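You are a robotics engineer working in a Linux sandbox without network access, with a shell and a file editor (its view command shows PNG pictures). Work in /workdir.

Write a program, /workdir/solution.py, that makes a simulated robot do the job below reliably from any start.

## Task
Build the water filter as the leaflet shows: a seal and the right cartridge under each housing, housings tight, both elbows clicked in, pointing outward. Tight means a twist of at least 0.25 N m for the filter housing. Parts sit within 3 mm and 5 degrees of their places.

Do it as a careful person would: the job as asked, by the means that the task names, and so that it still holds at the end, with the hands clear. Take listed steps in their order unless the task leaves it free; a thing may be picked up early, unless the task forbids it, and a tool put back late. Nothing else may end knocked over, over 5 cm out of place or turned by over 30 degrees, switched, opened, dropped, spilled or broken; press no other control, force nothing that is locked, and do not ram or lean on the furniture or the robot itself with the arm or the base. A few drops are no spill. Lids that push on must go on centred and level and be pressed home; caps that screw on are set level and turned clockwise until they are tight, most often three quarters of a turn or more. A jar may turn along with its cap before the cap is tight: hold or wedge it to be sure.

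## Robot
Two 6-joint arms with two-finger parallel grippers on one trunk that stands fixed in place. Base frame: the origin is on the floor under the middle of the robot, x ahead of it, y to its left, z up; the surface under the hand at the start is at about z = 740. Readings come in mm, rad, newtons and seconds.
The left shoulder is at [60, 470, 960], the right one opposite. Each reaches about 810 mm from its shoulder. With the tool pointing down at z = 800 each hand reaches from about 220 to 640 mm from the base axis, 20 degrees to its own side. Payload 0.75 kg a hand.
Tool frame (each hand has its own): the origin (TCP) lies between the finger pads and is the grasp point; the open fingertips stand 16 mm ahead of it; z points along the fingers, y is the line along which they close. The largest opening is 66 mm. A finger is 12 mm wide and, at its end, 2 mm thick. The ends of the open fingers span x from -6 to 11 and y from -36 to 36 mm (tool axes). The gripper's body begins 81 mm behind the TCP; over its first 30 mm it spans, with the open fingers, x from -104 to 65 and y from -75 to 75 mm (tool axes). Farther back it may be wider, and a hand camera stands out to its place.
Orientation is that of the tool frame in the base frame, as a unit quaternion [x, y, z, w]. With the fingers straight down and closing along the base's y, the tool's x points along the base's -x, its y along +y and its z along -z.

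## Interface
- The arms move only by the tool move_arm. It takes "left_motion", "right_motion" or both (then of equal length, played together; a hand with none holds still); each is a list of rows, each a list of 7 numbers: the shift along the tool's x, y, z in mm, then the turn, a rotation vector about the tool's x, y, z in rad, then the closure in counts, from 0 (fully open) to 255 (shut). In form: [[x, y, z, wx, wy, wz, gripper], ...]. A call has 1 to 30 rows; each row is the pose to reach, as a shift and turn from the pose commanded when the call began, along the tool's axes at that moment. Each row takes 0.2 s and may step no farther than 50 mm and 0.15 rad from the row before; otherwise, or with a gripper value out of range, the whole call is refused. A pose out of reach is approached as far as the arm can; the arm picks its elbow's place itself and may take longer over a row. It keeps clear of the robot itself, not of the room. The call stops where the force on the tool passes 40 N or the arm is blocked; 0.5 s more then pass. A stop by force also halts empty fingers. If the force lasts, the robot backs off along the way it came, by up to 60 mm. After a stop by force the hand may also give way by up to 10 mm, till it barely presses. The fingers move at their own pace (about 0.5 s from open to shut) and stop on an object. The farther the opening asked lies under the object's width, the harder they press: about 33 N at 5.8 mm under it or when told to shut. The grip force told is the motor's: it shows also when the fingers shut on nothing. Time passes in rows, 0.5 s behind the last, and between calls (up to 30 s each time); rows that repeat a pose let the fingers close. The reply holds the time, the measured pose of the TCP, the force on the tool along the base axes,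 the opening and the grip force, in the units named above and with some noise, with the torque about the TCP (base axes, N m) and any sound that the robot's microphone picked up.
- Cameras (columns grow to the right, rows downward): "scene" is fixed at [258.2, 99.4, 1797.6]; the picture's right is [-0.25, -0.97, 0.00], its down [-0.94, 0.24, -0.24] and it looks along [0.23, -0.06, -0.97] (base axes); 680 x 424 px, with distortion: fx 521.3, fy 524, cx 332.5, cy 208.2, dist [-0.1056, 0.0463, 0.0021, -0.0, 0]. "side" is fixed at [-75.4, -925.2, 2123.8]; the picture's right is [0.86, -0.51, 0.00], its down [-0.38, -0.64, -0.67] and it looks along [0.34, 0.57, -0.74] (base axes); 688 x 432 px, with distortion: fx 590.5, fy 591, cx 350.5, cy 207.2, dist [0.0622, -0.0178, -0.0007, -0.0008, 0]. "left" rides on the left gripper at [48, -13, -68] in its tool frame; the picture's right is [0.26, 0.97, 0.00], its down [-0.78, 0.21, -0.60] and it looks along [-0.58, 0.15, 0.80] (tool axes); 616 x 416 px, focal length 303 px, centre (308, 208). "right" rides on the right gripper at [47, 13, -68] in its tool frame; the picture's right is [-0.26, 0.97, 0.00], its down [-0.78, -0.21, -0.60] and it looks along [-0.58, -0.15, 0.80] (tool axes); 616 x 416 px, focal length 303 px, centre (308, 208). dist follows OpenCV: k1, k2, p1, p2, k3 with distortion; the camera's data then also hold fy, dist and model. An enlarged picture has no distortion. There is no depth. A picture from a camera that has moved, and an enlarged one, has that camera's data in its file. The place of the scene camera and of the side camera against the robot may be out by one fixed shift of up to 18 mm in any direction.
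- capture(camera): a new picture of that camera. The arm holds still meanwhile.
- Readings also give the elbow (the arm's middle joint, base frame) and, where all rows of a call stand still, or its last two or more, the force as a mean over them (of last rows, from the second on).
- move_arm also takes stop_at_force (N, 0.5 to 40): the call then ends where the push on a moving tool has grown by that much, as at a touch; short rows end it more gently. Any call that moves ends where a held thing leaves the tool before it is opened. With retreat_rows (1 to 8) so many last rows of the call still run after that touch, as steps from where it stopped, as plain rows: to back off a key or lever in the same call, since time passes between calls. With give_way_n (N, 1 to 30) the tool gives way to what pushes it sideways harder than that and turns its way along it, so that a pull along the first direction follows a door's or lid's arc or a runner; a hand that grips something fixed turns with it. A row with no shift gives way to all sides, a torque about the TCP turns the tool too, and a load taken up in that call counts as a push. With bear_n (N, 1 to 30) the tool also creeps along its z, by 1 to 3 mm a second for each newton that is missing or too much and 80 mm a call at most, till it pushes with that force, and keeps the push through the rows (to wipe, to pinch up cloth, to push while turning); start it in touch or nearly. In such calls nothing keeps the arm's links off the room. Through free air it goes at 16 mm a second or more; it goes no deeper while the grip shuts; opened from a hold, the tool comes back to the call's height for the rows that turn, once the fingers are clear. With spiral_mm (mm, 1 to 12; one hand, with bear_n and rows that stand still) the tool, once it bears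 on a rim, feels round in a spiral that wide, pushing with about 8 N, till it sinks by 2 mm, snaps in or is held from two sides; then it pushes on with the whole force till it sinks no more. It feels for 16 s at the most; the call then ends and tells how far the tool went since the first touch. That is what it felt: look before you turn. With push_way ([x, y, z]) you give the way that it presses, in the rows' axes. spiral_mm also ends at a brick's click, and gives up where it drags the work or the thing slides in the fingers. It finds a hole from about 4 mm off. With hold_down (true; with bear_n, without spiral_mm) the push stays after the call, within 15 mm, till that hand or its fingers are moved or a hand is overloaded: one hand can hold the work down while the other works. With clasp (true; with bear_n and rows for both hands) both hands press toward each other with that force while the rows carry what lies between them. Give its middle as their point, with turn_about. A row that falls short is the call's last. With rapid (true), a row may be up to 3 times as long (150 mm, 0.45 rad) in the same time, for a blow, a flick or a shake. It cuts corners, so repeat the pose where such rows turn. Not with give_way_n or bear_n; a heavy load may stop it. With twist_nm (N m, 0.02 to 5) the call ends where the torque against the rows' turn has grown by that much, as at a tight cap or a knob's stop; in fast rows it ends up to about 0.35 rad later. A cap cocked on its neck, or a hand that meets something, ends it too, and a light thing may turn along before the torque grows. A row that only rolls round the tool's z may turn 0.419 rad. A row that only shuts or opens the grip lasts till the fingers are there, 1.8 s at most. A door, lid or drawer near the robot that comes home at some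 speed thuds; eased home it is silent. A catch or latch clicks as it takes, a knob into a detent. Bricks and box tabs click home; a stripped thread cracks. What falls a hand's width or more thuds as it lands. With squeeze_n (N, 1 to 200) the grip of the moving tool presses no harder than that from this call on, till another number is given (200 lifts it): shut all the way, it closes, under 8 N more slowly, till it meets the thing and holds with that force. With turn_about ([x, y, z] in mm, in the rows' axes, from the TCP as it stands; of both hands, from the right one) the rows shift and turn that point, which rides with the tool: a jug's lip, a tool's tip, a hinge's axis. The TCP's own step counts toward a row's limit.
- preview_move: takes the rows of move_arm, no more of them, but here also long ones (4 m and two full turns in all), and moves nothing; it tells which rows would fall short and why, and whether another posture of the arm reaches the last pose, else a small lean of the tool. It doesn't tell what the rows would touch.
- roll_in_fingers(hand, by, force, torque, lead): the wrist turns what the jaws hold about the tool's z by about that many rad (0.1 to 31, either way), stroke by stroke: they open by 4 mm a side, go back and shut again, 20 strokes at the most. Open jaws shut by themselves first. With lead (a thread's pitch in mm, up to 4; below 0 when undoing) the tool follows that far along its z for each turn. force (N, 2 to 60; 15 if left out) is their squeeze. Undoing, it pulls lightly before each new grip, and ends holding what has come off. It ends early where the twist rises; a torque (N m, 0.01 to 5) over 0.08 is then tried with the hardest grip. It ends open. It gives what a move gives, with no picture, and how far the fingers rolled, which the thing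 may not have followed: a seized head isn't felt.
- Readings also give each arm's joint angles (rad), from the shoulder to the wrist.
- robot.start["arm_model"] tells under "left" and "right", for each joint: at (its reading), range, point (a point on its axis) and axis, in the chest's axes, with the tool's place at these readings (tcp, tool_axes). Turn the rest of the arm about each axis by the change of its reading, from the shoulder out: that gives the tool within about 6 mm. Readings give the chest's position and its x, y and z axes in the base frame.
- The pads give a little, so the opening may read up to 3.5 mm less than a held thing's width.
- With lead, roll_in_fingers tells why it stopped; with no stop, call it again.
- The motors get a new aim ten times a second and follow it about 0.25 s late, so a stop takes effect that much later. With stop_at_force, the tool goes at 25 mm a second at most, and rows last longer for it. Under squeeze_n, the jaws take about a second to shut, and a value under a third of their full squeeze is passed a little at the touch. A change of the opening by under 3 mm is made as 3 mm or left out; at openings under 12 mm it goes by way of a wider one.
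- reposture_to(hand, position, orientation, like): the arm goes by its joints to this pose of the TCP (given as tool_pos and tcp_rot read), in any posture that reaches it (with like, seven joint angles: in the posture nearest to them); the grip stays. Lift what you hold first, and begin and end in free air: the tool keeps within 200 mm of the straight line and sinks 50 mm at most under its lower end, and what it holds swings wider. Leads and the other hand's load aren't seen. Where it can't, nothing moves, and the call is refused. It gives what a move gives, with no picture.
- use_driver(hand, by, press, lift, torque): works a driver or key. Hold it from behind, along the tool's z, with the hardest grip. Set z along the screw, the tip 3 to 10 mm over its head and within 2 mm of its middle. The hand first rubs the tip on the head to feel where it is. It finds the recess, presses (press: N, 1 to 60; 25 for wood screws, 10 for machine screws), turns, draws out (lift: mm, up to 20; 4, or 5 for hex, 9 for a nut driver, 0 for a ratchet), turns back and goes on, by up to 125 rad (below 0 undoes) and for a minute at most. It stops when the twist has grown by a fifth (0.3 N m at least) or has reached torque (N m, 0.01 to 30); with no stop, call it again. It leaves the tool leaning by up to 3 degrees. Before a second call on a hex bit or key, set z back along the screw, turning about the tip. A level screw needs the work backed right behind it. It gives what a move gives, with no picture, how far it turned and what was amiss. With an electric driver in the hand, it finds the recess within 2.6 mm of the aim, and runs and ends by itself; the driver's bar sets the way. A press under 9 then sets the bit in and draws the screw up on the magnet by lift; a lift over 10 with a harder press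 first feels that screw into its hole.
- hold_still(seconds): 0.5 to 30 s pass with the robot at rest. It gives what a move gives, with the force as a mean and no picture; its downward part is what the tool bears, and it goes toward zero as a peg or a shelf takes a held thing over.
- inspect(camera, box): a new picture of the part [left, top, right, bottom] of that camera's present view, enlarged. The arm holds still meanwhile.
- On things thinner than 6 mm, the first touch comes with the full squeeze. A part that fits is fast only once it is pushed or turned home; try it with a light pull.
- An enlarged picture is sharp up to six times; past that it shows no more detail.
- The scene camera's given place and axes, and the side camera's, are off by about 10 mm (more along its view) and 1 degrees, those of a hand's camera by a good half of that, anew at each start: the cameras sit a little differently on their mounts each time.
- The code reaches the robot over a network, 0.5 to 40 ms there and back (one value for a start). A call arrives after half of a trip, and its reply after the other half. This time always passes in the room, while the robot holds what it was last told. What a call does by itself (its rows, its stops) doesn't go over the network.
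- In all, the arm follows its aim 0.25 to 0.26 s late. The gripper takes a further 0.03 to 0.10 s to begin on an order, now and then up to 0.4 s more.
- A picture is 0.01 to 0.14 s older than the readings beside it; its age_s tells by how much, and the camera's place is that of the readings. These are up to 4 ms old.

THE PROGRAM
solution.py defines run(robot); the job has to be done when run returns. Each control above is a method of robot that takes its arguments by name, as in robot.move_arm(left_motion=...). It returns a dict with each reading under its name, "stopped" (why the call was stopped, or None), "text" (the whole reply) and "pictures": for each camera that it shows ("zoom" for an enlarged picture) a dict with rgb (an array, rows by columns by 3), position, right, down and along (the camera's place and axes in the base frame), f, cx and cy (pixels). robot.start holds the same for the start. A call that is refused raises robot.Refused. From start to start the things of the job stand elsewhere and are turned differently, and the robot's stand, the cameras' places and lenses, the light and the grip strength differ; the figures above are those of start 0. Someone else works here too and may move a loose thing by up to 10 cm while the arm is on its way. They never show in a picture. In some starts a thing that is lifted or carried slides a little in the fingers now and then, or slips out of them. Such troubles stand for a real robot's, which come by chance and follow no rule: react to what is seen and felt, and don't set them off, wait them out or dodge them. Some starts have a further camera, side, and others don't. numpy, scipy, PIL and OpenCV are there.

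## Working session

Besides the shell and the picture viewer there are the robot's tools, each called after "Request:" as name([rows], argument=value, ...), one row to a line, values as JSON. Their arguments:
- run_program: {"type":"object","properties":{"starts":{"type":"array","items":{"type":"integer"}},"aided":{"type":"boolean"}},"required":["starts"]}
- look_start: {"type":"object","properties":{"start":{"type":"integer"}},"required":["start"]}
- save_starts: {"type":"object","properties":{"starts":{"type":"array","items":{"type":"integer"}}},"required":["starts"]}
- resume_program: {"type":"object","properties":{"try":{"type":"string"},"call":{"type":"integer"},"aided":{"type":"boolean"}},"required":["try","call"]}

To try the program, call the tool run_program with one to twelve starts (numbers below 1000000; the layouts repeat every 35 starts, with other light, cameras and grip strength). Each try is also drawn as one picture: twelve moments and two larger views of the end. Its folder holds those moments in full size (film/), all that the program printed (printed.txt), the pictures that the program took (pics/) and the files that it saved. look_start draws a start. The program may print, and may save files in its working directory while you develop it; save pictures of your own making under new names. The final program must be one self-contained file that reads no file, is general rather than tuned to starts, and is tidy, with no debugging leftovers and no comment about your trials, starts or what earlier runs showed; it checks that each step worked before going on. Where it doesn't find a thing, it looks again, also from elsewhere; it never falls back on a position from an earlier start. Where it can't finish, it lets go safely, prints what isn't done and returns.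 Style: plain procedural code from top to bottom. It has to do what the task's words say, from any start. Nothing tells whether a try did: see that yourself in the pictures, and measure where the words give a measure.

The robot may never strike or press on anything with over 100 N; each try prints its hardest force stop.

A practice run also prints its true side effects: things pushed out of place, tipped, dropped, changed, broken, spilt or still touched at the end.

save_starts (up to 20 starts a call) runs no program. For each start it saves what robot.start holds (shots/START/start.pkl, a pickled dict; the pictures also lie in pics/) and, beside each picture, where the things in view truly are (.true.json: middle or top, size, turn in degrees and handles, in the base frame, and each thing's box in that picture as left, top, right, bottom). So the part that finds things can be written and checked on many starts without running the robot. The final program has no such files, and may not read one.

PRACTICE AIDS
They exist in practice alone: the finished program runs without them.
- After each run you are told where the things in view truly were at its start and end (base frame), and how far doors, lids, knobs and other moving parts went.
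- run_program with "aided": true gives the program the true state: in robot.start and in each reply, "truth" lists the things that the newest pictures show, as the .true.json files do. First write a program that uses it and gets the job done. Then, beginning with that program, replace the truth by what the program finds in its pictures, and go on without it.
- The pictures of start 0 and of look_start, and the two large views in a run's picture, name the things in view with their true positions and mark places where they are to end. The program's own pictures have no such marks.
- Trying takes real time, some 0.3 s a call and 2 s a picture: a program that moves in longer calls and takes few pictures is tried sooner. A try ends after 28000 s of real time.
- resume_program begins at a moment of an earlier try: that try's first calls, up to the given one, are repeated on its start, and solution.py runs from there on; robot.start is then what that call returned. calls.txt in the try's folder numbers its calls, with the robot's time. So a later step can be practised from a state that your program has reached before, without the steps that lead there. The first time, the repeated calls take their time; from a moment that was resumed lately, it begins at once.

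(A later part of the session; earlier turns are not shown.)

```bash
            swivel(job, arm, stance, elbow.T[:3, 3], np.clip(error, -abs(move.turn) - 0.2, abs(move.turn) + 0.2))
            elbow.fast = abs(error) < 2 * AIMED and press_home(job, arm)
        let_go(job, arm)
        if elbow.T is None:
            return False
        if elbow.fast:
            fit = fit_at_seat(masked(job, hand_view(job, arm), [elbow]), elbow.kind, seat)
            elbow.T = fit.T if is_good(fit) else elbow.T
            if abs(off_aim(elbow, seat)) < AIMED:
                return True
    return False
EOF
cat > src/90_main.py <<'EOF'


# ---------------------------------------------------------------- the job

TRIES = 12    # for each step, stopovers included


def list_steps(job):
    """The leaflet's steps in their order; the manifold's y axis points to its red inlet."""
    def step(stage, kind, y, z, place, turn=0.0):
        return Record(stage=stage, kind=kind, seat=job.manifold.T @ pose([0, y, z], spin(2, turn)), part=None, tries=0,
                      name=f"{kind.name} at the {place}")
    stations = [(-PITCH, "outlet end"), (0, "middle"), (PITCH, "inlet end")]
    return ([step(0, SEAL, y, 0, place) for y, place in stations[::-1]]
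            + [step(1, kind, y, BOSS, place) for kind, (y, place) in zip(CARTRIDGES[::-1], stations)]
            + [step(2, HOUSING, y, THREAD_END, place) for y, place in stations]
            + [step(3, ELBOWS[0], PORT, COLLAR, "inlet", np.pi / 2), step(3, ELBOWS[1], -PORT, COLLAR, "outlet", -np.pi / 2)])


def goal_of(step):
    """Where the fingers let go of the step's part."""
    if step.kind is SEAL:
        return make_goal(shifted(step.seat, (BOSS + 2.5) * UP), (30, 0), 1, 4)
    if step.kind is HOUSING:
        return make_goal(shifted(step.seat, (THREAD_START - THREAD_END) * UP), (130, 112, 10, -5), 3, 3.5)
    if step.kind in ELBOWS:
        return make_goal(shifted(step.seat, 5 * UP), (34, 21, 14, 0), 2, 5, aimed=True)
    return make_goal(step.seat, (42, 24, -3), 2, 13)


def is_on(part, step):
    """Whether the part is on the step's seat, though perhaps not home yet."""
    return (part.T is not None and part.kind is step.kind and lean(part.T) < 0.12
            and norm(part.T[:2, 3] - step.seat[:2, 3]) < 5 and abs(part.T[2, 3] - step.seat[2, 3]) < 14)


def is_home(part, step):
    error = difference(part.T, step.seat)
    return norm(error[:2]) < 2.8 and error[2] < 2.5 and lean(part.T) < 0.07


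def carry(job, part, leg):
    """Takes a part along one leg of its way; tells whether it was let go at the end of the whole way."""
    arm = leg.arm
    part.failed[leg.key] = part.failed.get(leg.key, 0) + 1
    if not pick(job, part, leg):
        return False
    if not set_down(job, arm, leg.goal):
        put_aside(job, arm)
        return False
    part.failed[leg.key] -= 1
    if leg.goal.final and part.kind is HOUSING:
        part.T = leg.goal.T
        stroke(job, arm, part, 12)
    let_go(job, arm)
    if part.T is not None and not leg.goal.final and not look_at(job, arm, part):
        part.T = None
    return leg.goal.final


def fasten(job, part, step):
    """Finishes the step for a part that is on its seat; tells whether it is then as it should be."""
    if part.kind in ELBOWS:
        return click_in(job, part, step.seat, goal_of(step))
    tight = part.kind is not HOUSING or screw_on(job, part)
    home = look_at_seat(job, part, step.seat) and is_home(part, step) and tight
    part.fast = home and part.kind is HOUSING
    return home


def attempt(job, steps, step):
    """One try at a step: finds a part for it, moves that part on and, once it is there, fastens it."""
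    spare = [p for p in job.parts if p.kind is step.kind and not any(p is s.part for s in steps)]
    for part in spare:
        if is_on(part, step) and fasten(job, part, step):
            step.part = part
            return
    free = [p for p in spare if p.T is not None and not any(is_on(p, s) for s in steps if s is not step)]
    if not free:
        lost = [p for p in spare if p.T is None]
        if lost and not look_at_seat(job, lost[0], step.seat):
            look_around(job, lost)
        return
    for part in sorted(free, key=lambda p: (not is_on(p, step), sum(p.failed.values()) // 2,
                                            norm(middle(p) - job.manifold.T[:3, 3]))):
        leg = None if is_on(part, step) and part.kind is HOUSING else plan(job, part, goal_of(step))
        if leg is not None:
            if carry(job, part, leg):
                if part.T is None or part.kind is HOUSING:
                    part.T = goal_of(step).T
                step.part = part if fasten(job, part, step) else None
            return


def next_step(steps):
    """The step to try now; a later stage waits till the earlier ones are complete."""
    for step in steps:
        if step.part is not None and step.part.T is None:
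            step.part = None
    todo = [s for s in steps if s.part is None]
    ready = [s for s in todo if s.stage == todo[0].stage and s.tries < TRIES]
    return min(ready, key=lambda s: s.tries // 4, default=None)


def set_up(job):
    """Clears the view, finds the things and calibrates both arms; tells whether all that worked."""
    for arm in job.arms.values():
        follow(job, arm, [joints(arm) - [0, 0.25, 0, 0, 0, 0], parked(arm.hand)])
    for _ in range(3):
        view = table_view(job)
        if find_manifold(job, view):
            search(job, view, WORK_AREA.mean(0), np.ptp(WORK_AREA, axis=0)[:2] / 2)
            return all(calibrate_arm(job, arm) and park(job, arm) for arm in job.arms.values())
    return False


def run(robot):
    job = make_job(robot)
    if not set_up(job):
        print("Nothing is built: the manifold could not be measured.")
        return
    steps = list_steps(job)
    while True:
        survey(job)
        step = next_step(steps)
        if step is None:
            break
        step.tries += 1
        attempt(job, steps, step)
    missing = [step.name for step in steps if step.part is None]
    print("Not done: " + "; ".join(missing) if missing else "The filter is built.")
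EOF
python - <<'EOF'
from ed import sub
sub('40_things.py','''BOSS, SPIGOT = 12.0, 30.0        # their heights over the manifold's top''','''BOSS, SPIGOT, COLLAR = 12.0, 30.0, 3.2    # heights over the manifold's top''')
sub('70_grasps.py','''def make_goal(T, stages, fixed=False, aimed=False, final=True):
    """Where a thing is to go, and the heights over that pose by which it comes down.

    Unless fixed, it may be turned about its axis; if aimed, such a turn has to be made good later.
    """
    def turn_cost(count):
        turn = np.abs(wrap(fan(count)))
        return np.where(turn < 0.01, 0, np.inf if fixed else aimed * (2 + turn))
    return Record(T=T, stages=stages, turn_cost=turn_cost, final=final)


def table_goal(thing, T):
    return make_goal(shifted(T, 0.5 * UP), (35, -3), fixed=thing.kind in ELBOWS, final=False)
''','''def make_goal(T, stages, looks, slack, fixed=False, aimed=False):
    """Where a thing is to go, the heights over that pose by which it comes down, at how many of them it is
    measured, and how far over the pose it may stay.

    Unless fixed, it may be turned about its axis; if aimed, such a turn has to be made good later.
    """
    def turn_cost(count):
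        turn = np.abs(wrap(fan(count)))
        return np.where(turn < 0.01, 0, np.inf if fixed else aimed * 1.5 * turn)
    return Record(T=T, stages=stages, looks=looks, slack=slack, turn_cost=turn_cost, final=looks > 0, wary=False)


def table_goal(thing, T):
    return make_goal(shifted(T, 0.5 * UP), (35, -3), 0, 20, fixed=thing.kind in ELBOWS)
''')
sub('70_grasps.py','''    first = own + grasp_costs(job, thing, thing.T, free, 35)
''','''    failures = np.array([[thing.failed.get((hand, g), 0) for g in range(len(grasps))] for hand in job.arms])
    first = own + 3 * failures + grasp_costs(job, thing, above_table(thing), free, 35)
''')
sub('70_grasps.py','''    leg = Record(arm=list(job.arms.values())[h], grasp=grasps[g], goal=goal, cost=total.min())
''','''    hand = list(job.arms)[h]
    leg = Record(arm=job.arms[hand], grasp=grasps[g], key=(hand, g), goal=goal, cost=total.min())
''')
sub('70_grasps.py','''def plan(job, thing, goal):''','''def above_table(thing):
    """The thing's pose, raised if as measured it would sink into the table."""
    return shifted(thing.T, max(0, TABLE - apply(thing.T, surface_points(thing.kind))[:, 2].min() - 0.3) * UP)


def plan(job, thing, goal):''')
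sub('70_grasps.py','''        cost[chosen] = np.where((tips > 0) & (rest > 2), (
            2 * np.maximum(1 - tips / 5, 0) +''','''        cost[chosen] = np.where((tips > -1.5) & (rest > 2), (
            2 * np.maximum(1 - tips / 5, 0) + 8 * np.maximum(-tips, 0) +''')
sub('70_grasps.py','''5 * np.maximum(1 - rest / 16, 0) ** 2
            + 4 *''','''5 * np.maximum(1 - rest / 16, 0) ** 2
            + 4 *''')
sub('50_room.py','''        points.append(apply(part.T, lathe(*[(part.half[0], z) for z in levels], n=8)))''','''        rings = lathe(*[(part.half[0], z) for z in levels], n=8)
        points.append(apply(part.T, rings if part.is_round else cuboid(-part.half, part.half)))''')
sub('85_housings.py','''    park(job, other_arm(job, arm))
    if not travel(job, arm, inverse(arm.hand, start @ pose([0, 0, -BACK]))):
        return False''','''    if not come_before(job, arm, start):
        return False''')
sub('85_housings.py','''    stopped = count and follow(job, arm, q[:count], twist_nm=0.3)
    return (heading(start[:3, 1]) - heading(tool(arm)[:3, 1])) % (2 * np.pi), bool(stopped)''','''    stopped = count > 0 and follow(job, arm, q[:count], twist_nm=0.3)
    return max(wrap(heading(start[:3, 1]) - heading(tool(arm)[:3, 1])), 0), stopped''')
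EOF
cat > hooks.py <<'EOF'
"""dev instrumentation: logs calls, draws fits; save/restore job state for resume_program"""
from dv import *
import dv,time,os
N=dict(calls=0,pic=0,sv=0); LIMIT=[2200]; TRUTH=[None]; T0=time.time(); VERB=[False]; JOB=[None]
def L(*a):
    with open('log.txt','a') as f: print(*a,file=f)
def tilt(T): return np.degrees(lean(T))
class Proxy:
    def __init__(s,r): s.r=r; s.start=r.start; s.Refused=r.Refused; s.t=0; s.wait=0
    def __getattr__(s,n):
        f=getattr(s.r,n)
        def g(**k):
            N['calls']+=1; assert N['calls']<LIMIT[0]
            t0=time.time()
            try: r=f(**k)
            except s.Refused as e: L('   # REFUSED',N['calls'],e); raise
            s.wait+=time.time()-t0; s.t=r.get('time_s',s.t); s.last=r
            if r.get('truth'): TRUTH[0]=r['truth']
            if n in('move_arm','hold_still'):
                extra=[l for l in r['text'].split('\n') if not l.startswith(('left_','right_','chest','time_s')) and l.strip() and 'joints allow' not in l]
                extra=[l for l in extra if l!=r['stopped'] and not l.startswith('stops so')]
                if extra or r['stopped']: L('   #',N['calls'],(r['stopped'] or '').split(';')[0],extra)
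            return r
        return g
def near_truth(kind,T):
    if not TRUTH[0]: return ''
    c={'seal':[0,0,2],'housing':[0,0,71]}.get(kind.name,[8,0,6.15] if 'elbow' in kind.name else [0,0,51]); p=apply(T,c)
    tt=[t for t in TRUTH[0] if kind.name in t['name']]
    if not tt: return ''
    t=min(tt,key=lambda t:norm(np.array(t['centre'])-p)); return f"| true-est {(np.array(t['centre'])-p).round(1)} tilt {t['tilt']} yaw {t['yaw']}"
def wrapf(name,after,before=None):
    f=getattr(dv,name)
    def g(*a,**k):
        if before: before(*a,**k)
        r=f(*a,**k); after(r,*a,**k); return r
    setattr(dv,name,g)
def pack(view): return Record(**{**vars(view),'rgb':cv2.imencode('.png',np.clip(view.rgb,0,255).astype(np.uint8))[1],'channels':{},'hidden':None if view.hidden is None else cv2.imencode('.png',np.clip(view.hidden*6,0,65000).astype(np.uint16))[1]})
def unpack(v): return Record(**{**vars(v),'rgb':cv2.imdecode(v.rgb,-1).astype(np.float32),'channels':{},'hidden':None if v.hidden is None else cv2.imdecode(v.hidden,-1).astype(np.float32)/6})
def loadfit(f):
    v,n,*rest=pickle.load(open(f,'rb')); return (unpack(v),KINDS[n],*rest)
def _fit(r,view,kind,poses,moves,prior,cov):
    N['pic']+=1; im=draw(view,prior,kind.model,col=(0,0,255)); im=draw(view,r.T,kind.model,im)
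    cv2.putText(im,f"c{N['calls']} {kind.name} {r.share:.2f} {r.count}",(120,16),0,.55,(0,255,255),2); cv2.imwrite(f"fit{N['pic']:03d}.jpg",im)
    pickle.dump((pack(view),kind.name,poses,moves,prior,cov,r,sys._getframe(2).f_code.co_name,near_truth(kind,r.T)),open(f"fit{N['pic']:03d}.pkl",'wb'))
    d=difference(r.T,prior); L(f"  fit{N['pic']} c{N['calls']} {sys._getframe(2).f_code.co_name} share {r.share:.2f} n {r.count} moved",(apply(r.T,kind.middle)-apply(prior,kind.middle)).round(1),np.degrees(d[3:]).round(1),'lean %.1f'%tilt(r.T),'hd %.1f'%np.degrees(heading(r.T[:3,0])) if kind in ELBOWS else '',near_truth(kind,r.T))
def _presearch(job,view,*a):
    N['missing']=[t for t in job.fixtures[1:]+job.parts if t.T is None]
def _search(r,job,view,*a):
    if not N['missing']: return
    N['sv']+=1; view.hidden=None; im=bgr(view)
    for t in job.fixtures+job.parts:
        if t.T is not None: draw(view,t.T,t.kind.model,im,(0,0,255) if any(t is m for m in N['missing']) else (0,255,0))
    cv2.imwrite(f"sv{N['sv']:02d}.jpg",im); pickle.dump(pack(view),open(f"sv{N['sv']:02d}.pkl",'wb'))
    L(f"search{N['sv']} c{N['calls']}",[(t.kind.name,None if t.T is None else (middle(t).round().tolist(),round(float(likeness(view,t.kind,t.T)),2))) for t in N['missing']])
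def install():
    wrapf('make_job',lambda r,*a:JOB.__setitem__(0,r))
    wrapf('fit_near',_fit); wrapf('search',_search,_presearch)
    wrapf('glide',lambda r,job,arm,s,goal,*a,**k:L(f"  glide c{N['calls']} short %.1f"%r,(difference(goal,tool(arm))*[1,1,1,57,57,57]).round(1),'trim',(arm.trim*1e3).round(0)))
    wrapf('correct',lambda r,arm,e:VERB[0] and L("      err",e*[1,1,1,57,57,57],arm.way))
    wrapf('set_opening',lambda r,job,arm,w,**k:w==0 and L(f"  shut c{N['calls']} ->",arm.width,job.robot.last[arm.hand+'_grasp_force']))
    wrapf('travel',lambda r,job,arm,g:r or (L('  TRAVEL FAILED',arm.hand,joints(arm),g),setattr(job,'dbg',(arm.hand,g)),save(job,f"tf{N['calls']}")))
    wrapf('plan',lambda r,job,t,g:L(f" plan c{N['calls']}",t.kind.name,middle(t).round(),'lean %.0f'%tilt(t.T),r and f"{r.arm.hand} tilt {np.degrees(np.arccos(-r.grasp.T[2,2])):.0f} w {r.grasp.width} roll {r.grasp.T[2,0]>0} cost {r.cost:.1f} to {r.goal.T[:3,3].round()} final {r.goal.final}"))
    wrapf('look_out',lambda r,job,arm,tg,*a,**k:L(f"  look_out c{N['calls']} {arm.hand}",r,((tool(arm)@arm.mount)[:3,3]-tg).round()))
    wrapf('stroke',lambda r,job,arm,h,n:L(f"  stroke c{N['calls']} {np.degrees(r[0]):.0f} of {6*(n-1)}",r[1],(tool(arm)[:3,3]-h.T[:3,3]).round(1),job.robot.last[arm.hand+'_wrist_torque'],job.robot.last[arm.hand+'_wrist_force']))
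    wrapf('twist_on',lambda r,*a:L('  twist',r))
    wrapf('plan_stroke',lambda r,*a:L(' plan_stroke',r and (r[0].hand,round(180-tilt(r[1])),r[1][2,0]>0,r[2])))
    wrapf('plan_swivel',lambda r,job,e,seat:L(' plan_swivel err %.1f'%np.degrees(off_aim(e,seat)),r and (r.arm.hand,round(180-tilt(r.grasp.T)),r.grasp.width,bool(r.grasp.T[2,0]>0),round(np.degrees(r.turn)))))
    wrapf('is_loose',lambda r,job,arm:L(f"  is_loose c{N['calls']}",r,round(tool(arm)[2,3]-N['z'],1),job.robot.last[arm.hand+'_wrist_force']),lambda job,arm:N.__setitem__('z',tool(arm)[2,3]))
    wrapf('is_gone',lambda r,job,v,t:r and L('  GONE',t.kind.name,middle(t).round()))
    wrapf('calibrate_arm',lambda r,job,arm:L(f"calibrate c{N['calls']} {arm.hand}",r,'mount %.2f'%arm.mount_share,(arm.offsets*1e3).round(),job.manifold.T[:3,3].round(1),sum(s.hand==arm.hand for s in job.sightings)))
    for n in ('screw_on','pick','set_down','lower','put_aside','press_home','pull_out','click_in','look_around','fasten'):
        wrapf(n,lambda r,*a,n=n:L(f" {n} c{N['calls']}",r))
    def pre(job,steps,step):
        L(f"ATTEMPT {step.name} try {step.tries} c{N['calls']} t{job.robot.t:.0f} real {time.time()-T0:.0f} waited {job.robot.wait:.0f}"); job.steps=steps; save(job,f"a{N['calls']}",False)
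    wrapf('attempt',lambda *a:None,pre)
KINDS={k.name:k for k in PARTS+[BASE,BOARD,LEAFLET]}
def save(job,tag,say=True):
    r,job.robot=job.robot,None; things=job.parts+job.fixtures+getattr(job,'steps',[])
    for t in things: t.kind=t.kind.name
    pickle.dump(job,open(f'state_{tag}.pkl','wb')); job.robot=r
    if not os.path.exists('start.pkl'): pickle.dump(r.start,open('start.pkl','wb'))
    for t in things: t.kind=KINDS[t.kind]
    if say: L(f"== state {tag} at call {N['calls']}")
def restore(robot,f):
    job=pickle.load(open(f,'rb'))
    job,start=job if isinstance(job,tuple) else (job,pickle.load(open(os.path.dirname(f)+'/start.pkl','rb')))
    job.robot=robot; robot.start=start
    for t in job.parts+job.fixtures+getattr(job,'steps',[]): t.kind=KINDS[t.kind]
    for t in job.parts+job.fixtures:
        for k,v in vars(make_thing(None)).items(): vars(t).setdefault(k,v)
    return job
def offline(f): return restore(Record(),f)
def main(robot):
    robot=Proxy(robot)
    try: dv.run(robot)
    finally: L(f"END c{N['calls']} t{robot.t:.0f} real {time.time()-T0:.0f} waited {robot.wait:.0f} cpu {time.process_time():.0f}")
EOF
cat > solution.py <<'EOF'
import sys; sys.path.insert(0,'/workdir')
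import hooks,dv
hooks.install()
from hooks import *
from dv import *
def run(robot):
    LIMIT[0]=450; robot=Proxy(robot); job=restore(robot,'/workdir/runs/012_start0/state_cal.pkl'); M=job.manifold.T
    job.parts+=[make_thing(HOUSING) for y in (-85,0,85)]
    for p,y in zip(job.parts[-3:],(-85,0,85)): p.T=M@pose([0,y,4]); p.fast=True
    steps=list_steps(job)[-2:]
    for k in range(8):
        survey(job); step=next_step(steps)
        if step is None: break
        step.tries+=1; attempt(job,steps,step)
EOF
python -c "import hooks; hooks.install()"
```

```text
(no output)
```

Request:
resume_program(try="012_start0", call=37, aided=true)

```text
start 0: the program crashed; ended at 679 s after 449 calls; force stops 0; side effects: none; picture: runs/032_start0/film.png
truly, at the start (base frame, mm): seal ring middle [608.0, -218.0, 760.0], turned -101.0 degrees; sediment cartridge middle [345.0, 411.0, 791.0], turned 98.0 degrees; seal ring middle [590.0, -307.0, 760.0], turned -101.0 degrees; carbon cartridge middle [299.0, 122.0, 791.0], turned 134.0 degrees; seal ring middle [661.0, -274.0, 760.0], turned -101.0 degrees; softener cartridge middle [462.0, 309.0, 791.0], turned 166.0 degrees; filter housing middle [585.0, 73.0, 769.0], turned 110.0 degrees; filter housing middle [566.0, 261.0, 811.0], turned -72.0 degrees; filter housing middle [584.0, 397.0, 769.0], turned -106.0 degrees; red elbow middle [475.0, -287.0, 749.0], turned -68.0 degrees; blue elbow middle [454.0, -206.0, 750.0], turned 124.0 degrees; parts board middle [625.0, -300.0, 750.0], turned -101.0 degrees; leaflet middle [754.0, 63.0, 873.0], turned -88.0 degrees
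truly, at the end (base frame, mm): seal ring middle [608.0, -218.0, 760.0], turned -101.0 degrees; sediment cartridge middle [345.0, 411.0, 791.0], turned 98.0 degrees; seal ring middle [590.0, -307.0, 760.0], turned -101.0 degrees; carbon cartridge middle [299.0, 122.0, 791.0], turned 134.0 degrees; seal ring middle [661.0, -274.0, 760.0], turned -101.0 degrees; softener cartridge middle [462.0, 309.0, 791.0], turned 166.0 degrees; filter housing middle [585.0, 73.0, 769.0], turned 110.0 degrees; filter housing middle [566.0, 261.0, 811.0], turned -72.0 degrees; filter housing middle [584.0, 397.0, 769.0], turned -106.0 degrees; red elbow middle [481.0, 156.0, 790.0], turned -97.0 degrees; blue elbow middle [454.0, -206.0, 750.0], turned 124.0 degrees; leaflet middle [754.0, 63.0, 873.0], turned -88.0 degrees
Traceback (most recent call last):
  File "solution.py", line 14, in run
    step.tries+=1; attempt(job,steps,step)
                   ~~~~~~~^^^^^^^^^^^^^^^^
  File "/workdir/hooks.py", line 35, in g
    r=f(*a,**k); after(r,*a,**k); return r
  File "/workdir/src/90_main.py", line 91, in attempt
    step.part = part if fasten(job, part, step) else None
                        ~~~~~~^^^^^^^^^^^^^^^^^
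  File "/workdir/hooks.py", line 35, in g
    r=f(*a,**k); after(r,*a,**k); return r
  File "/workdir/src/90_main.py", line 64, in fasten
    return click_in(job, part, step.seat, goal_of(step))
  File "/workdir/hooks.py", line 35, in g
    r=f(*a,**k); after(r,*a,**k); return r
  File "/workdir/src/88_elbows.py", line 92, in click_in
    if abs(surprise) > 0.2 or not take_hold(job, arm, elbow, grasp, elbow.T @ grasp.T):
                                  ~~~~~~~~~^^^^^^^^^^^^^^^^^^^^^^^^^^^^^^^^^^^^^^^^^^^
  File "/workdir/src/80_handling.py", line 174, in take_hold
    if glide(job, arm, stance @ pose([0, 0, -0.8 * BACK]), stance, tolerance=1.5) < 3.5:
       ~~~~~^^^^^^^^^^^^^^^^^^^^^^^^^^^^^^^^^^^^^^^^^^^^^^^^^^^^^^^^^^^^^^^^^^^^^
  File "/workdir/hooks.py", line 35, in g
    r=f(*a,**k); after(r,*a,**k); return r
  File "/workdir/src/20_arm.py", line 179, in glide
    stopped = follow(job, arm, [inverse(arm.hand, T)], 0.4, 0, trend)
  File "/workdir/src/20_arm.py", line 152, in follow
    if send(job, arm, aims[k:k + 28] + aims[-1:] * (rest * last), **options):
       ~~~~^^^^^^^^^^^^^^^^^^^^^^^^^^^^^^^^^^^^^^^^^^^^^^^^^^^^^^^^^^^^^^^^^
  File "/workdir/src/20_arm.py", line 122, in send
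    reply = job.robot.move_arm(**{arm.hand + "_motion": rows}, **options)
  File "/workdir/hooks.py", line 13, in g
    N['calls']+=1; assert N['calls']<LIMIT[0]
                          ^^^^^^^^^^^^^^^^^^^
AssertionError
```

```bash
cd /workdir && cat runs/032_start0/log.txt
```

```text
ATTEMPT red elbow at the inlet try 1 c4 t0 real 6 waited 2
 plan c4 red elbow [ 470. -291.  749.] lean 92 right tilt 90 w 43.7 roll False cost 15.6 to [294. -68. 750.] final False
  fit1 c6 look_at share 1.00 n 143 moved [ 0.5 -1.   0.1] [-0.  -0.4 -0.6] lean 90.4 hd 111.4 | true-est [ 0.7 -1.3  0.2] tilt 90 yaw -68.0
  glide c13 short -0.0 [ 0.5  0.4  0.   0.2 -0.1  0.3] trim [-2. -1. -6. -0.  5.  1.]
  shut c14 -> 42.9 32.9
 pick c15 True
  glide c24 short 0.9 [ 1.   0.6 -0.9  0.2 -0.2 -0.2] trim [-1. -1. -3. -2.  1.  0.]
 lower c24 True
 set_down c24 True
  fit2 c28 look_at share 0.97 n 139 moved [ 0.5 -0.1 -0. ] [-0.   0.2 -0.2] lean 90.1 hd -30.1 | true-est [ 0.4 -0.3  0.3] tilt 90 yaw 150.0
ATTEMPT red elbow at the inlet try 2 c33 t150 real 54 waited 47
 plan c33 red elbow [303. -61. 749.] lean 90 left tilt 50 w 34 roll False cost 8.1 to [479. 149. 788.] final True
  fit3 c35 look_at share 0.96 n 136 moved [-0.5  1.  -0.2] [-0.6 -0.3  0.4] lean 90.4 hd -29.6 | true-est [ 0.8 -1.3  0.4] tilt 90 yaw 150.0
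  glide c42 short -0.5 [-0.1  0.1  0.6  0.3  0.1  0.1] trim [ 0.  2. -9. -1.  2. -1.]
  shut c43 -> 33.0 33.5
 pick c44 True
  look_out c48 right True [-276. -131.  129.]
  fit4 c49 look_at_load share 0.98 n 103 moved [-0.3  0.3 -0.6] [-1.2  0.1  0.1] lean 1.0 hd -164.8 | true-est [ 1.7 -1.1 -1. ] tilt 0 yaw 16.0
  glide c54 short -0.3 [ 0.  -0.6  0.3 -0.2 -0.  -0.1] trim [ 0. -3. -4. -5.  1.  6.]
  fit5 c55 look_at_load share 0.99 n 102 moved [-0.1 -0.2  0.4] [-0.1  0.3  0.1] lean 0.4 hd -164.6 | true-est [ 1.3 -1.5 -0.5] tilt 1 yaw 16.0
  glide c58 short 0.7 [ 0.4 -0.1 -0.7 -0.2 -0.5 -0.1] trim [ 1. -3. -6. -3.  2.  4.]
  glide c63 short -0.4 [-0.1 -0.3  0.4 -0.1 -0.  -0.2] trim [ 0. -3. -5. -1.  2.  3.]
 lower c63 True
 set_down c63 True
 plan_swivel err -105.7 ('left', 30, 34, False, -53)
  fit6 c70 fit_at_seat share 0.86 n 87 moved [ 0.3 -0.7 -0.7] [ 0.2  0.9 -2.4] lean 0.9 hd -162.4 | true-est [ 0.7  0.1 -0.7] tilt 0 yaw 17.0
  glide c77 short 0.3 [ 0.2 -0.4 -0.  -0.2 -0.2 -0.2] trim [-1. -3. -4.  4.  3.  1.]
  shut c78 -> 33.0 33.1
  is_loose c79 True 7.4 [-0.8, 1.5, -6.2]
 plan_swivel err -43.3 ('left', 25, 18, True, -43)
  fit7 c93 fit_at_seat share 0.98 n 124 moved [ 1.2  0.6 -1.7] [-0.8  0.1 -5.9] lean 0.8 hd 134.1 | true-est [ 1.1 -1.2  0.4] tilt 0 yaw -46.0
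  glide c100 short 0.1 [-0.2 -0.  -0.2  0.  -0.1 -0.1] trim [ 1. -3. -8. -2.  3.  3.]
  shut c101 -> 16.4 33.2
  is_loose c102 True 7.6 [-0.8, 1.1, -5.4]
 plan_swivel err -0.2 ('left', 30, 18, False, 0)
  fit8 c113 fit_at_seat share 0.64 n 77 moved [ 0.5 -0.6  0.1] [0.4 0.2 0.4] lean 0.5 hd 100.3 | true-est [ 2.3 -0.5 -1.5] tilt 0 yaw -90.0
  glide c120 short -0.4 [ 0.6 -0.1  0.6  0.1  0.1 -0.3] trim [ 0. -4. -0.  5. -2.  0.]
  shut c121 -> 16.6 33.3
  is_loose c122 True 6.2 [4.9, -1.5, -6.2]
 plan_swivel err -0.2 ('left', 30, 18, False, 0)
  fit9 c130 fit_at_seat share 0.61 n 73 moved [ 0.4 -0.6  0.3] [ 0.4 -0.1 -1.1] lean 0.4 hd 98.9 | true-est [ 3.3 -0.5 -1.6] tilt 0 yaw -100.0
  glide c137 short -0.0 [ 0.8  0.8 -0.4 -0.1  0.1 -0.4] trim [ 1. -3.  2.  3. -3. -1.]
  shut c138 -> 16.6 32.9
  is_loose c139 True 7.1 [5.7, -1.4, -5.6]
 plan_swivel err -0.4 ('left', 30, 18, False, 0)
  fit10 c147 fit_at_seat share 0.63 n 76 moved [ 0.4 -0.4  0.2] [ 0.1  0.1 -0.3] lean 0.2 hd 99.7 | true-est [ 1.3 -0.6 -1.6] tilt 0 yaw -85.0
  glide c154 short 0.4 [ 0.2 -0.2 -0.4 -0.1 -0.2 -0.2] trim [-0. -2. -4.  4. -1. -1.]
  shut c155 -> 16.4 32.8
  is_loose c156 True 6.8 [-1.1, 1.8, -6.6]
 plan_swivel err -0.2 ('left', 30, 18, False, 0)
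  fit11 c164 fit_at_seat share 0.64 n 75 moved [ 0.7 -0.4  0.2] [ 0.2  0.3 -0.5] lean 0.4 hd 99.5 | true-est [ 2.1 -0.7 -1.6] tilt 0 yaw -92.0
  glide c171 short 0.9 [-0.5 -0.5 -0.8 -0.1 -0.3 -0.3] trim [ 2. -3. -3.  3. -0.  2.]
  shut c172 -> 16.6 33.1
  is_loose c173 True 7.2 [0.6, 1.4, -6.0]
 plan_swivel err -0.1 ('left', 30, 18, False, 0)
  fit12 c181 fit_at_seat share 0.62 n 73 moved [ 0.9 -0.3  0.3] [ 0.1  0.1 -0.1] lean 0.2 hd 99.8 | true-est [ 2.9 -0.8 -1.7] tilt 0 yaw -97.0
  glide c188 short 0.8 [ 0.8  0.2 -1.  -0.1 -0.  -0.2] trim [ 1. -3. -5. -1. -2.  5.]
  shut c189 -> 16.4 32.7
  is_loose c190 True 8.3 [3.6, -1.6, -5.5]
 click_in c196 False
 fasten c196 False
ATTEMPT red elbow at the inlet try 3 c201 t368 real 307 waited 292
 plan_swivel err -0.3 ('left', 30, 18, False, 0)
  fit13 c203 fit_at_seat share 0.63 n 75 moved [ 0.2 -0.7  0.2] [ 0.5 -0.1  0.5] lean 0.5 hd 100.5 | true-est [ 3.6 -0.4 -1.6] tilt 0 yaw -96.0
  glide c211 short -0.2 [ 1.   0.7 -0.1 -0.1  0.   0.3] trim [ 1. -2. -4.  3.  1. -1.]
  shut c212 -> 16.6 32.4
  is_loose c213 True 6.1 [0.6, -1.8, -5.3]
 plan_swivel err -0.3 ('left', 30, 18, False, 0)
  fit14 c221 fit_at_seat share 0.60 n 73 moved [ 0.3 -1.2  0.1] [ 0.9 -0.1 -1. ] lean 0.9 hd 99.0 | true-est [ 2.4  0.1 -1.5] tilt 0 yaw -96.0
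  glide c228 short -0.0 [ 0.6  0.   0.1 -0.2 -0.1  0. ] trim [ 2. -2. -4.  1.  0.  3.]
  shut c229 -> 16.6 33.2
  is_loose c230 True 6.2 [-0.9, 1.4, -5.3]
 plan_swivel err -0.1 ('left', 30, 18, False, 0)
  fit15 c238 fit_at_seat share 0.66 n 78 moved [ 0.4 -0.4  0.2] [ 0.3 -0.1 -1.5] lean 0.3 hd 98.5 | true-est [ 3.3 -0.6 -1.6] tilt 0 yaw -97.0
  glide c245 short 1.2 [ 0.7 -0.7 -0.9  0.1 -0.1 -0.2] trim [ 1. -3. -4. -4.  3.  6.]
  shut c246 -> 16.4 33.0
  is_loose c247 True 8.5 [1.7, -0.3, -5.5]
 plan_swivel err 0.0 ('left', 30, 18, False, 0)
  fit16 c255 fit_at_seat share 0.64 n 77 moved [ 0.5 -0.8  0.2] [ 0.6 -0.1 -1.2] lean 0.6 hd 98.8 | true-est [ 3.2 -0.3 -1.5] tilt 0 yaw -99.0
  glide c262 short -0.4 [ 1.  -0.6  0.9 -0.1 -0.3 -0. ] trim [ 0. -1. -4.  1.  3.  2.]
  shut c263 -> 16.4 33.5
  is_loose c264 True 5.8 [2.1, -0.4, -6.4]
 plan_swivel err -0.3 ('left', 30, 18, False, 0)
  fit17 c272 fit_at_seat share 0.62 n 75 moved [ 0.6 -0.8  0.1] [ 0.5  0.1 -0.4] lean 0.5 hd 99.5 | true-est [ 2.2 -0.3 -1.5] tilt 0 yaw -93.0
  glide c279 short 0.4 [-0.4 -0.  -0.5 -0.1 -0.1  0. ] trim [ 1. -3. -5. -0. -0.  2.]
  shut c280 -> 16.6 32.9
  is_loose c281 True 6.3 [-0.9, 1.0, -6.3]
 plan_swivel err -0.2 ('left', 30, 18, False, 0)
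  fit18 c289 fit_at_seat share 0.65 n 76 moved [ 0.8 -0.3  0.4] [ 0.2 -0.   0.6] lean 0.2 hd 100.6 | true-est [ 4.  -0.7 -1.7] tilt 0 yaw -100.0
  glide c296 short 1.3 [-0.1  0.5 -1.8 -0.  -0.  -0.1] trim [-0. -5. -2.  4.  1.  0.]
  shut c297 -> 16.1 32.9
  is_loose c298 True 7.2 [-0.2, 1.1, -7.0]
 plan_swivel err -0.1 ('left', 30, 18, False, 0)
  fit19 c306 fit_at_seat share 0.62 n 61 moved [ 0.6 -0.7 -0. ] [ 0.3 -0.2  1.1] lean 0.3 hd 81.1 | true-est [ 1.5 -0.4 -1.4] tilt 0 yaw -101.0
  glide c313 short 0.5 [-0.1 -0.5 -0.3 -0.  -0.3  0.1] trim [ 1. -1. -5. -1. -0. -2.]
  shut c314 -> 16.6 33.2
  is_loose c315 True 6.3 [2.2, -1.2, -4.4]
 click_in c321 False
 fasten c321 False
 plan c321 red elbow [480. 152. 799.] lean 0 left tilt 50 w 34 roll False cost 6.7 to [479. 149. 788.] final True
  fit20 c323 look_at share 0.61 n 86 moved [-0.4  0.  -1.6] [-1.6  0.5  2.3] lean 1.7 hd 92.1 | true-est [-0.2 -0.3 -1.4] tilt 0 yaw -84.0
  fit21 c323 look_at share 0.61 n 86 moved [-0.4  0.  -1.6] [-1.6  0.5  2.3] lean 1.7 hd 92.1 | true-est [-0.2 -0.3 -1.4] tilt 0 yaw -84.0
  glide c330 short 0.5 [ 0.4  0.2 -0.4 -0.1 -0.1  0.1] trim [-2. -4. -2. -5. -3.  1.]
  shut c331 -> 33.5 32.8
 pick c332 True
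  look_out c335 right True [-276. -131.  127.]
  fit22 c336 look_at_load share 0.74 n 51 moved [-0.3  0.2 -0.8] [ 0.5  0.9 -0.1] lean 1.2 hd 80.0 | true-est [ 1.7 -1.7 -0. ] tilt 3 yaw -97.0
  glide c342 short -0.1 [-0.2  0.2  0.1 -0.1 -0.1 -0. ] trim [-2. -3. -5.  0. -3. -4.]
  fit23 c343 look_at_load share 0.91 n 59 moved [ 1.3 -0.1 -0.2] [ 0.5  0.5 -0.1] lean 0.9 hd 80.0 | true-est [-0.4 -1.9 -0. ] tilt 2 yaw -97.0
  glide c350 short -0.9 [-0.1 -0.3  0.9  0.1 -0.1 -0.1] trim [-1. -6. -1. -3. -2.  1.]
  glide c355 short 2.4 [-0.6  0.5 -2.4  0.2  0.2 -0.1] trim [-1. -5. -1. -3. -2.  1.]
 lower c355 True
 set_down c355 True
 plan_swivel err 9.8 ('left', 30, 18, False, 10)
  fit24 c362 fit_at_seat share 0.64 n 76 moved [ 0.3 -0.6  0. ] [0.4 0.3 0.1] lean 0.5 hd 90.1 | true-est [ 2.2 -0.5 -1.4] tilt 0 yaw -95.0
  glide c369 short 0.5 [-0.1 -0.9 -0.1 -0.2 -0.  -0.2] trim [-1. -2. -2.  1.  0.  2.]
  shut c370 -> 16.4 33.1
  is_loose c371 True 8.0 [2.6, -0.3, -5.1]
   # 375  ['the left tool went since the first touch: [0.0, 0.0, -0.1]']
  is_loose c376 False 0.2 [0.8, 0.2, -0.3]
 press_home c376 True
  fit25 c380 fit_at_seat share 0.65 n 77 moved [0.4 0.3 0.6] [-0.6  0.1  0.1] lean 0.6 hd 100.1 | true-est [ 2.4 -1.3 -1.9] tilt 0 yaw -87.0
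 plan_swivel err -10.1 ('left', 30, 18, False, -10)
  fit26 c382 fit_at_seat share 0.65 n 76 moved [0.5 0.  0.2] [-0.  -0.4  1.1] lean 0.4 hd 111.1 | true-est [ 3.6 -0.7 -1.5] tilt 0 yaw -87.0
  glide c389 short 0.9 [ 0.4 -0.5 -0.7 -0.  -0.2 -0.2] trim [-1. -1. -3.  6.  2. -2.]
  shut c390 -> 16.4 32.9
  is_loose c391 True 7.1 [-1.0, 1.5, -6.4]
 plan_swivel err -0.2 ('left', 30, 18, False, 0)
  fit27 c400 fit_at_seat share 0.64 n 76 moved [ 0.6 -0.7  0.3] [ 0.5  0.2 -0.7] lean 0.5 hd 99.3 | true-est [ 3.2 -0.4 -1.7] tilt 0 yaw -95.0
  glide c408 short -0.1 [ 0.6  0.1  0.1 -0.1  0.1  0.2] trim [-1.  0. -2.  3.  1. -1.]
  shut c409 -> 16.6 32.7
  is_loose c410 True 7.6 [-1.4, 0.4, -5.3]
 plan_swivel err 0.0 ('left', 30, 18, False, 0)
  fit28 c418 fit_at_seat share 0.64 n 74 moved [ 0.9 -0.7  0.2] [0.5 0.3 0.6] lean 0.6 hd 100.6 | true-est [ 2.9 -0.4 -1.6] tilt 0 yaw -92.0
  glide c422 short 26.6 [  0.6 -10.6 -24.7   0.3   0.8  -0.4] trim [-0. -9. 10.  6. -3. -1.]
 plan_swivel err -10.6 ('left', 25, 18, True, -11)
  fit29 c427 fit_at_seat share 0.99 n 121 moved [ 1.1  0.  -1.5] [-0.6  0.4 -1.7] lean 0.7 hd 88.3 | true-est [ 1.2 -1.1  0.2] tilt 0 yaw -92.0
 plan_swivel err 1.7 ('left', 30, 18, False, 2)
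  fit30 c430 fit_at_seat share 0.68 n 80 moved [ 1.1 -0.5  0.1] [ 0.4  0.3 -0.9] lean 0.5 hd 99.0 | true-est [ 2.6 -0.5 -1.5] tilt 0 yaw -92.0
  glide c437 short -0.0 [ 0.9  0.9 -0.4  0.1  0.1 -0.1] trim [ 2.  0. -4. -1.  1.  5.]
  shut c438 -> 16.4 32.7
  is_loose c439 True 7.8 [1.3, 0.1, -5.0]
 plan_swivel err -0.1 ('left', 30, 18, False, 0)
  fit31 c447 fit_at_seat share 0.64 n 76 moved [ 0.7 -1.  -0.1] [ 0.9  0.1 -0.4] lean 0.9 hd 99.6 | true-est [ 3.1 -0.1 -1.3] tilt 0 yaw -97.0
```

```bash
cd /workdir && ls && wc -l src/*.py
```

```text
__pycache__
cal1.pkl
dv.py
ed.py
fing.pkl
hooks.py
j.pkl
k2.py
kin.py
mont.py
pics
runs
sh.py
shots
sim.py
solution.py
src
start0
t1.py
t10.py
t11.py
t12.py
t13.py
t14.py
t15.py
t16.py
t17.py
t18.py
t19.py
t2.py
t20.py
t3.py
t4.py
t5.py
t6.py
t7.py
t8.py
t9.py
tab.py
v
v8.pkl
vis.py
  119 src/10_geom.py
  196 src/20_arm.py
  272 src/30_vision.py
   35 src/35_pictures.py
  176 src/40_things.py
  170 src/50_room.py
  132 src/60_calibration.py
   92 src/65_survey.py
  173 src/70_grasps.py
  255 src/80_handling.py
   89 src/85_housings.py
  112 src/88_elbows.py
  131 src/90_main.py
 1952 total
```

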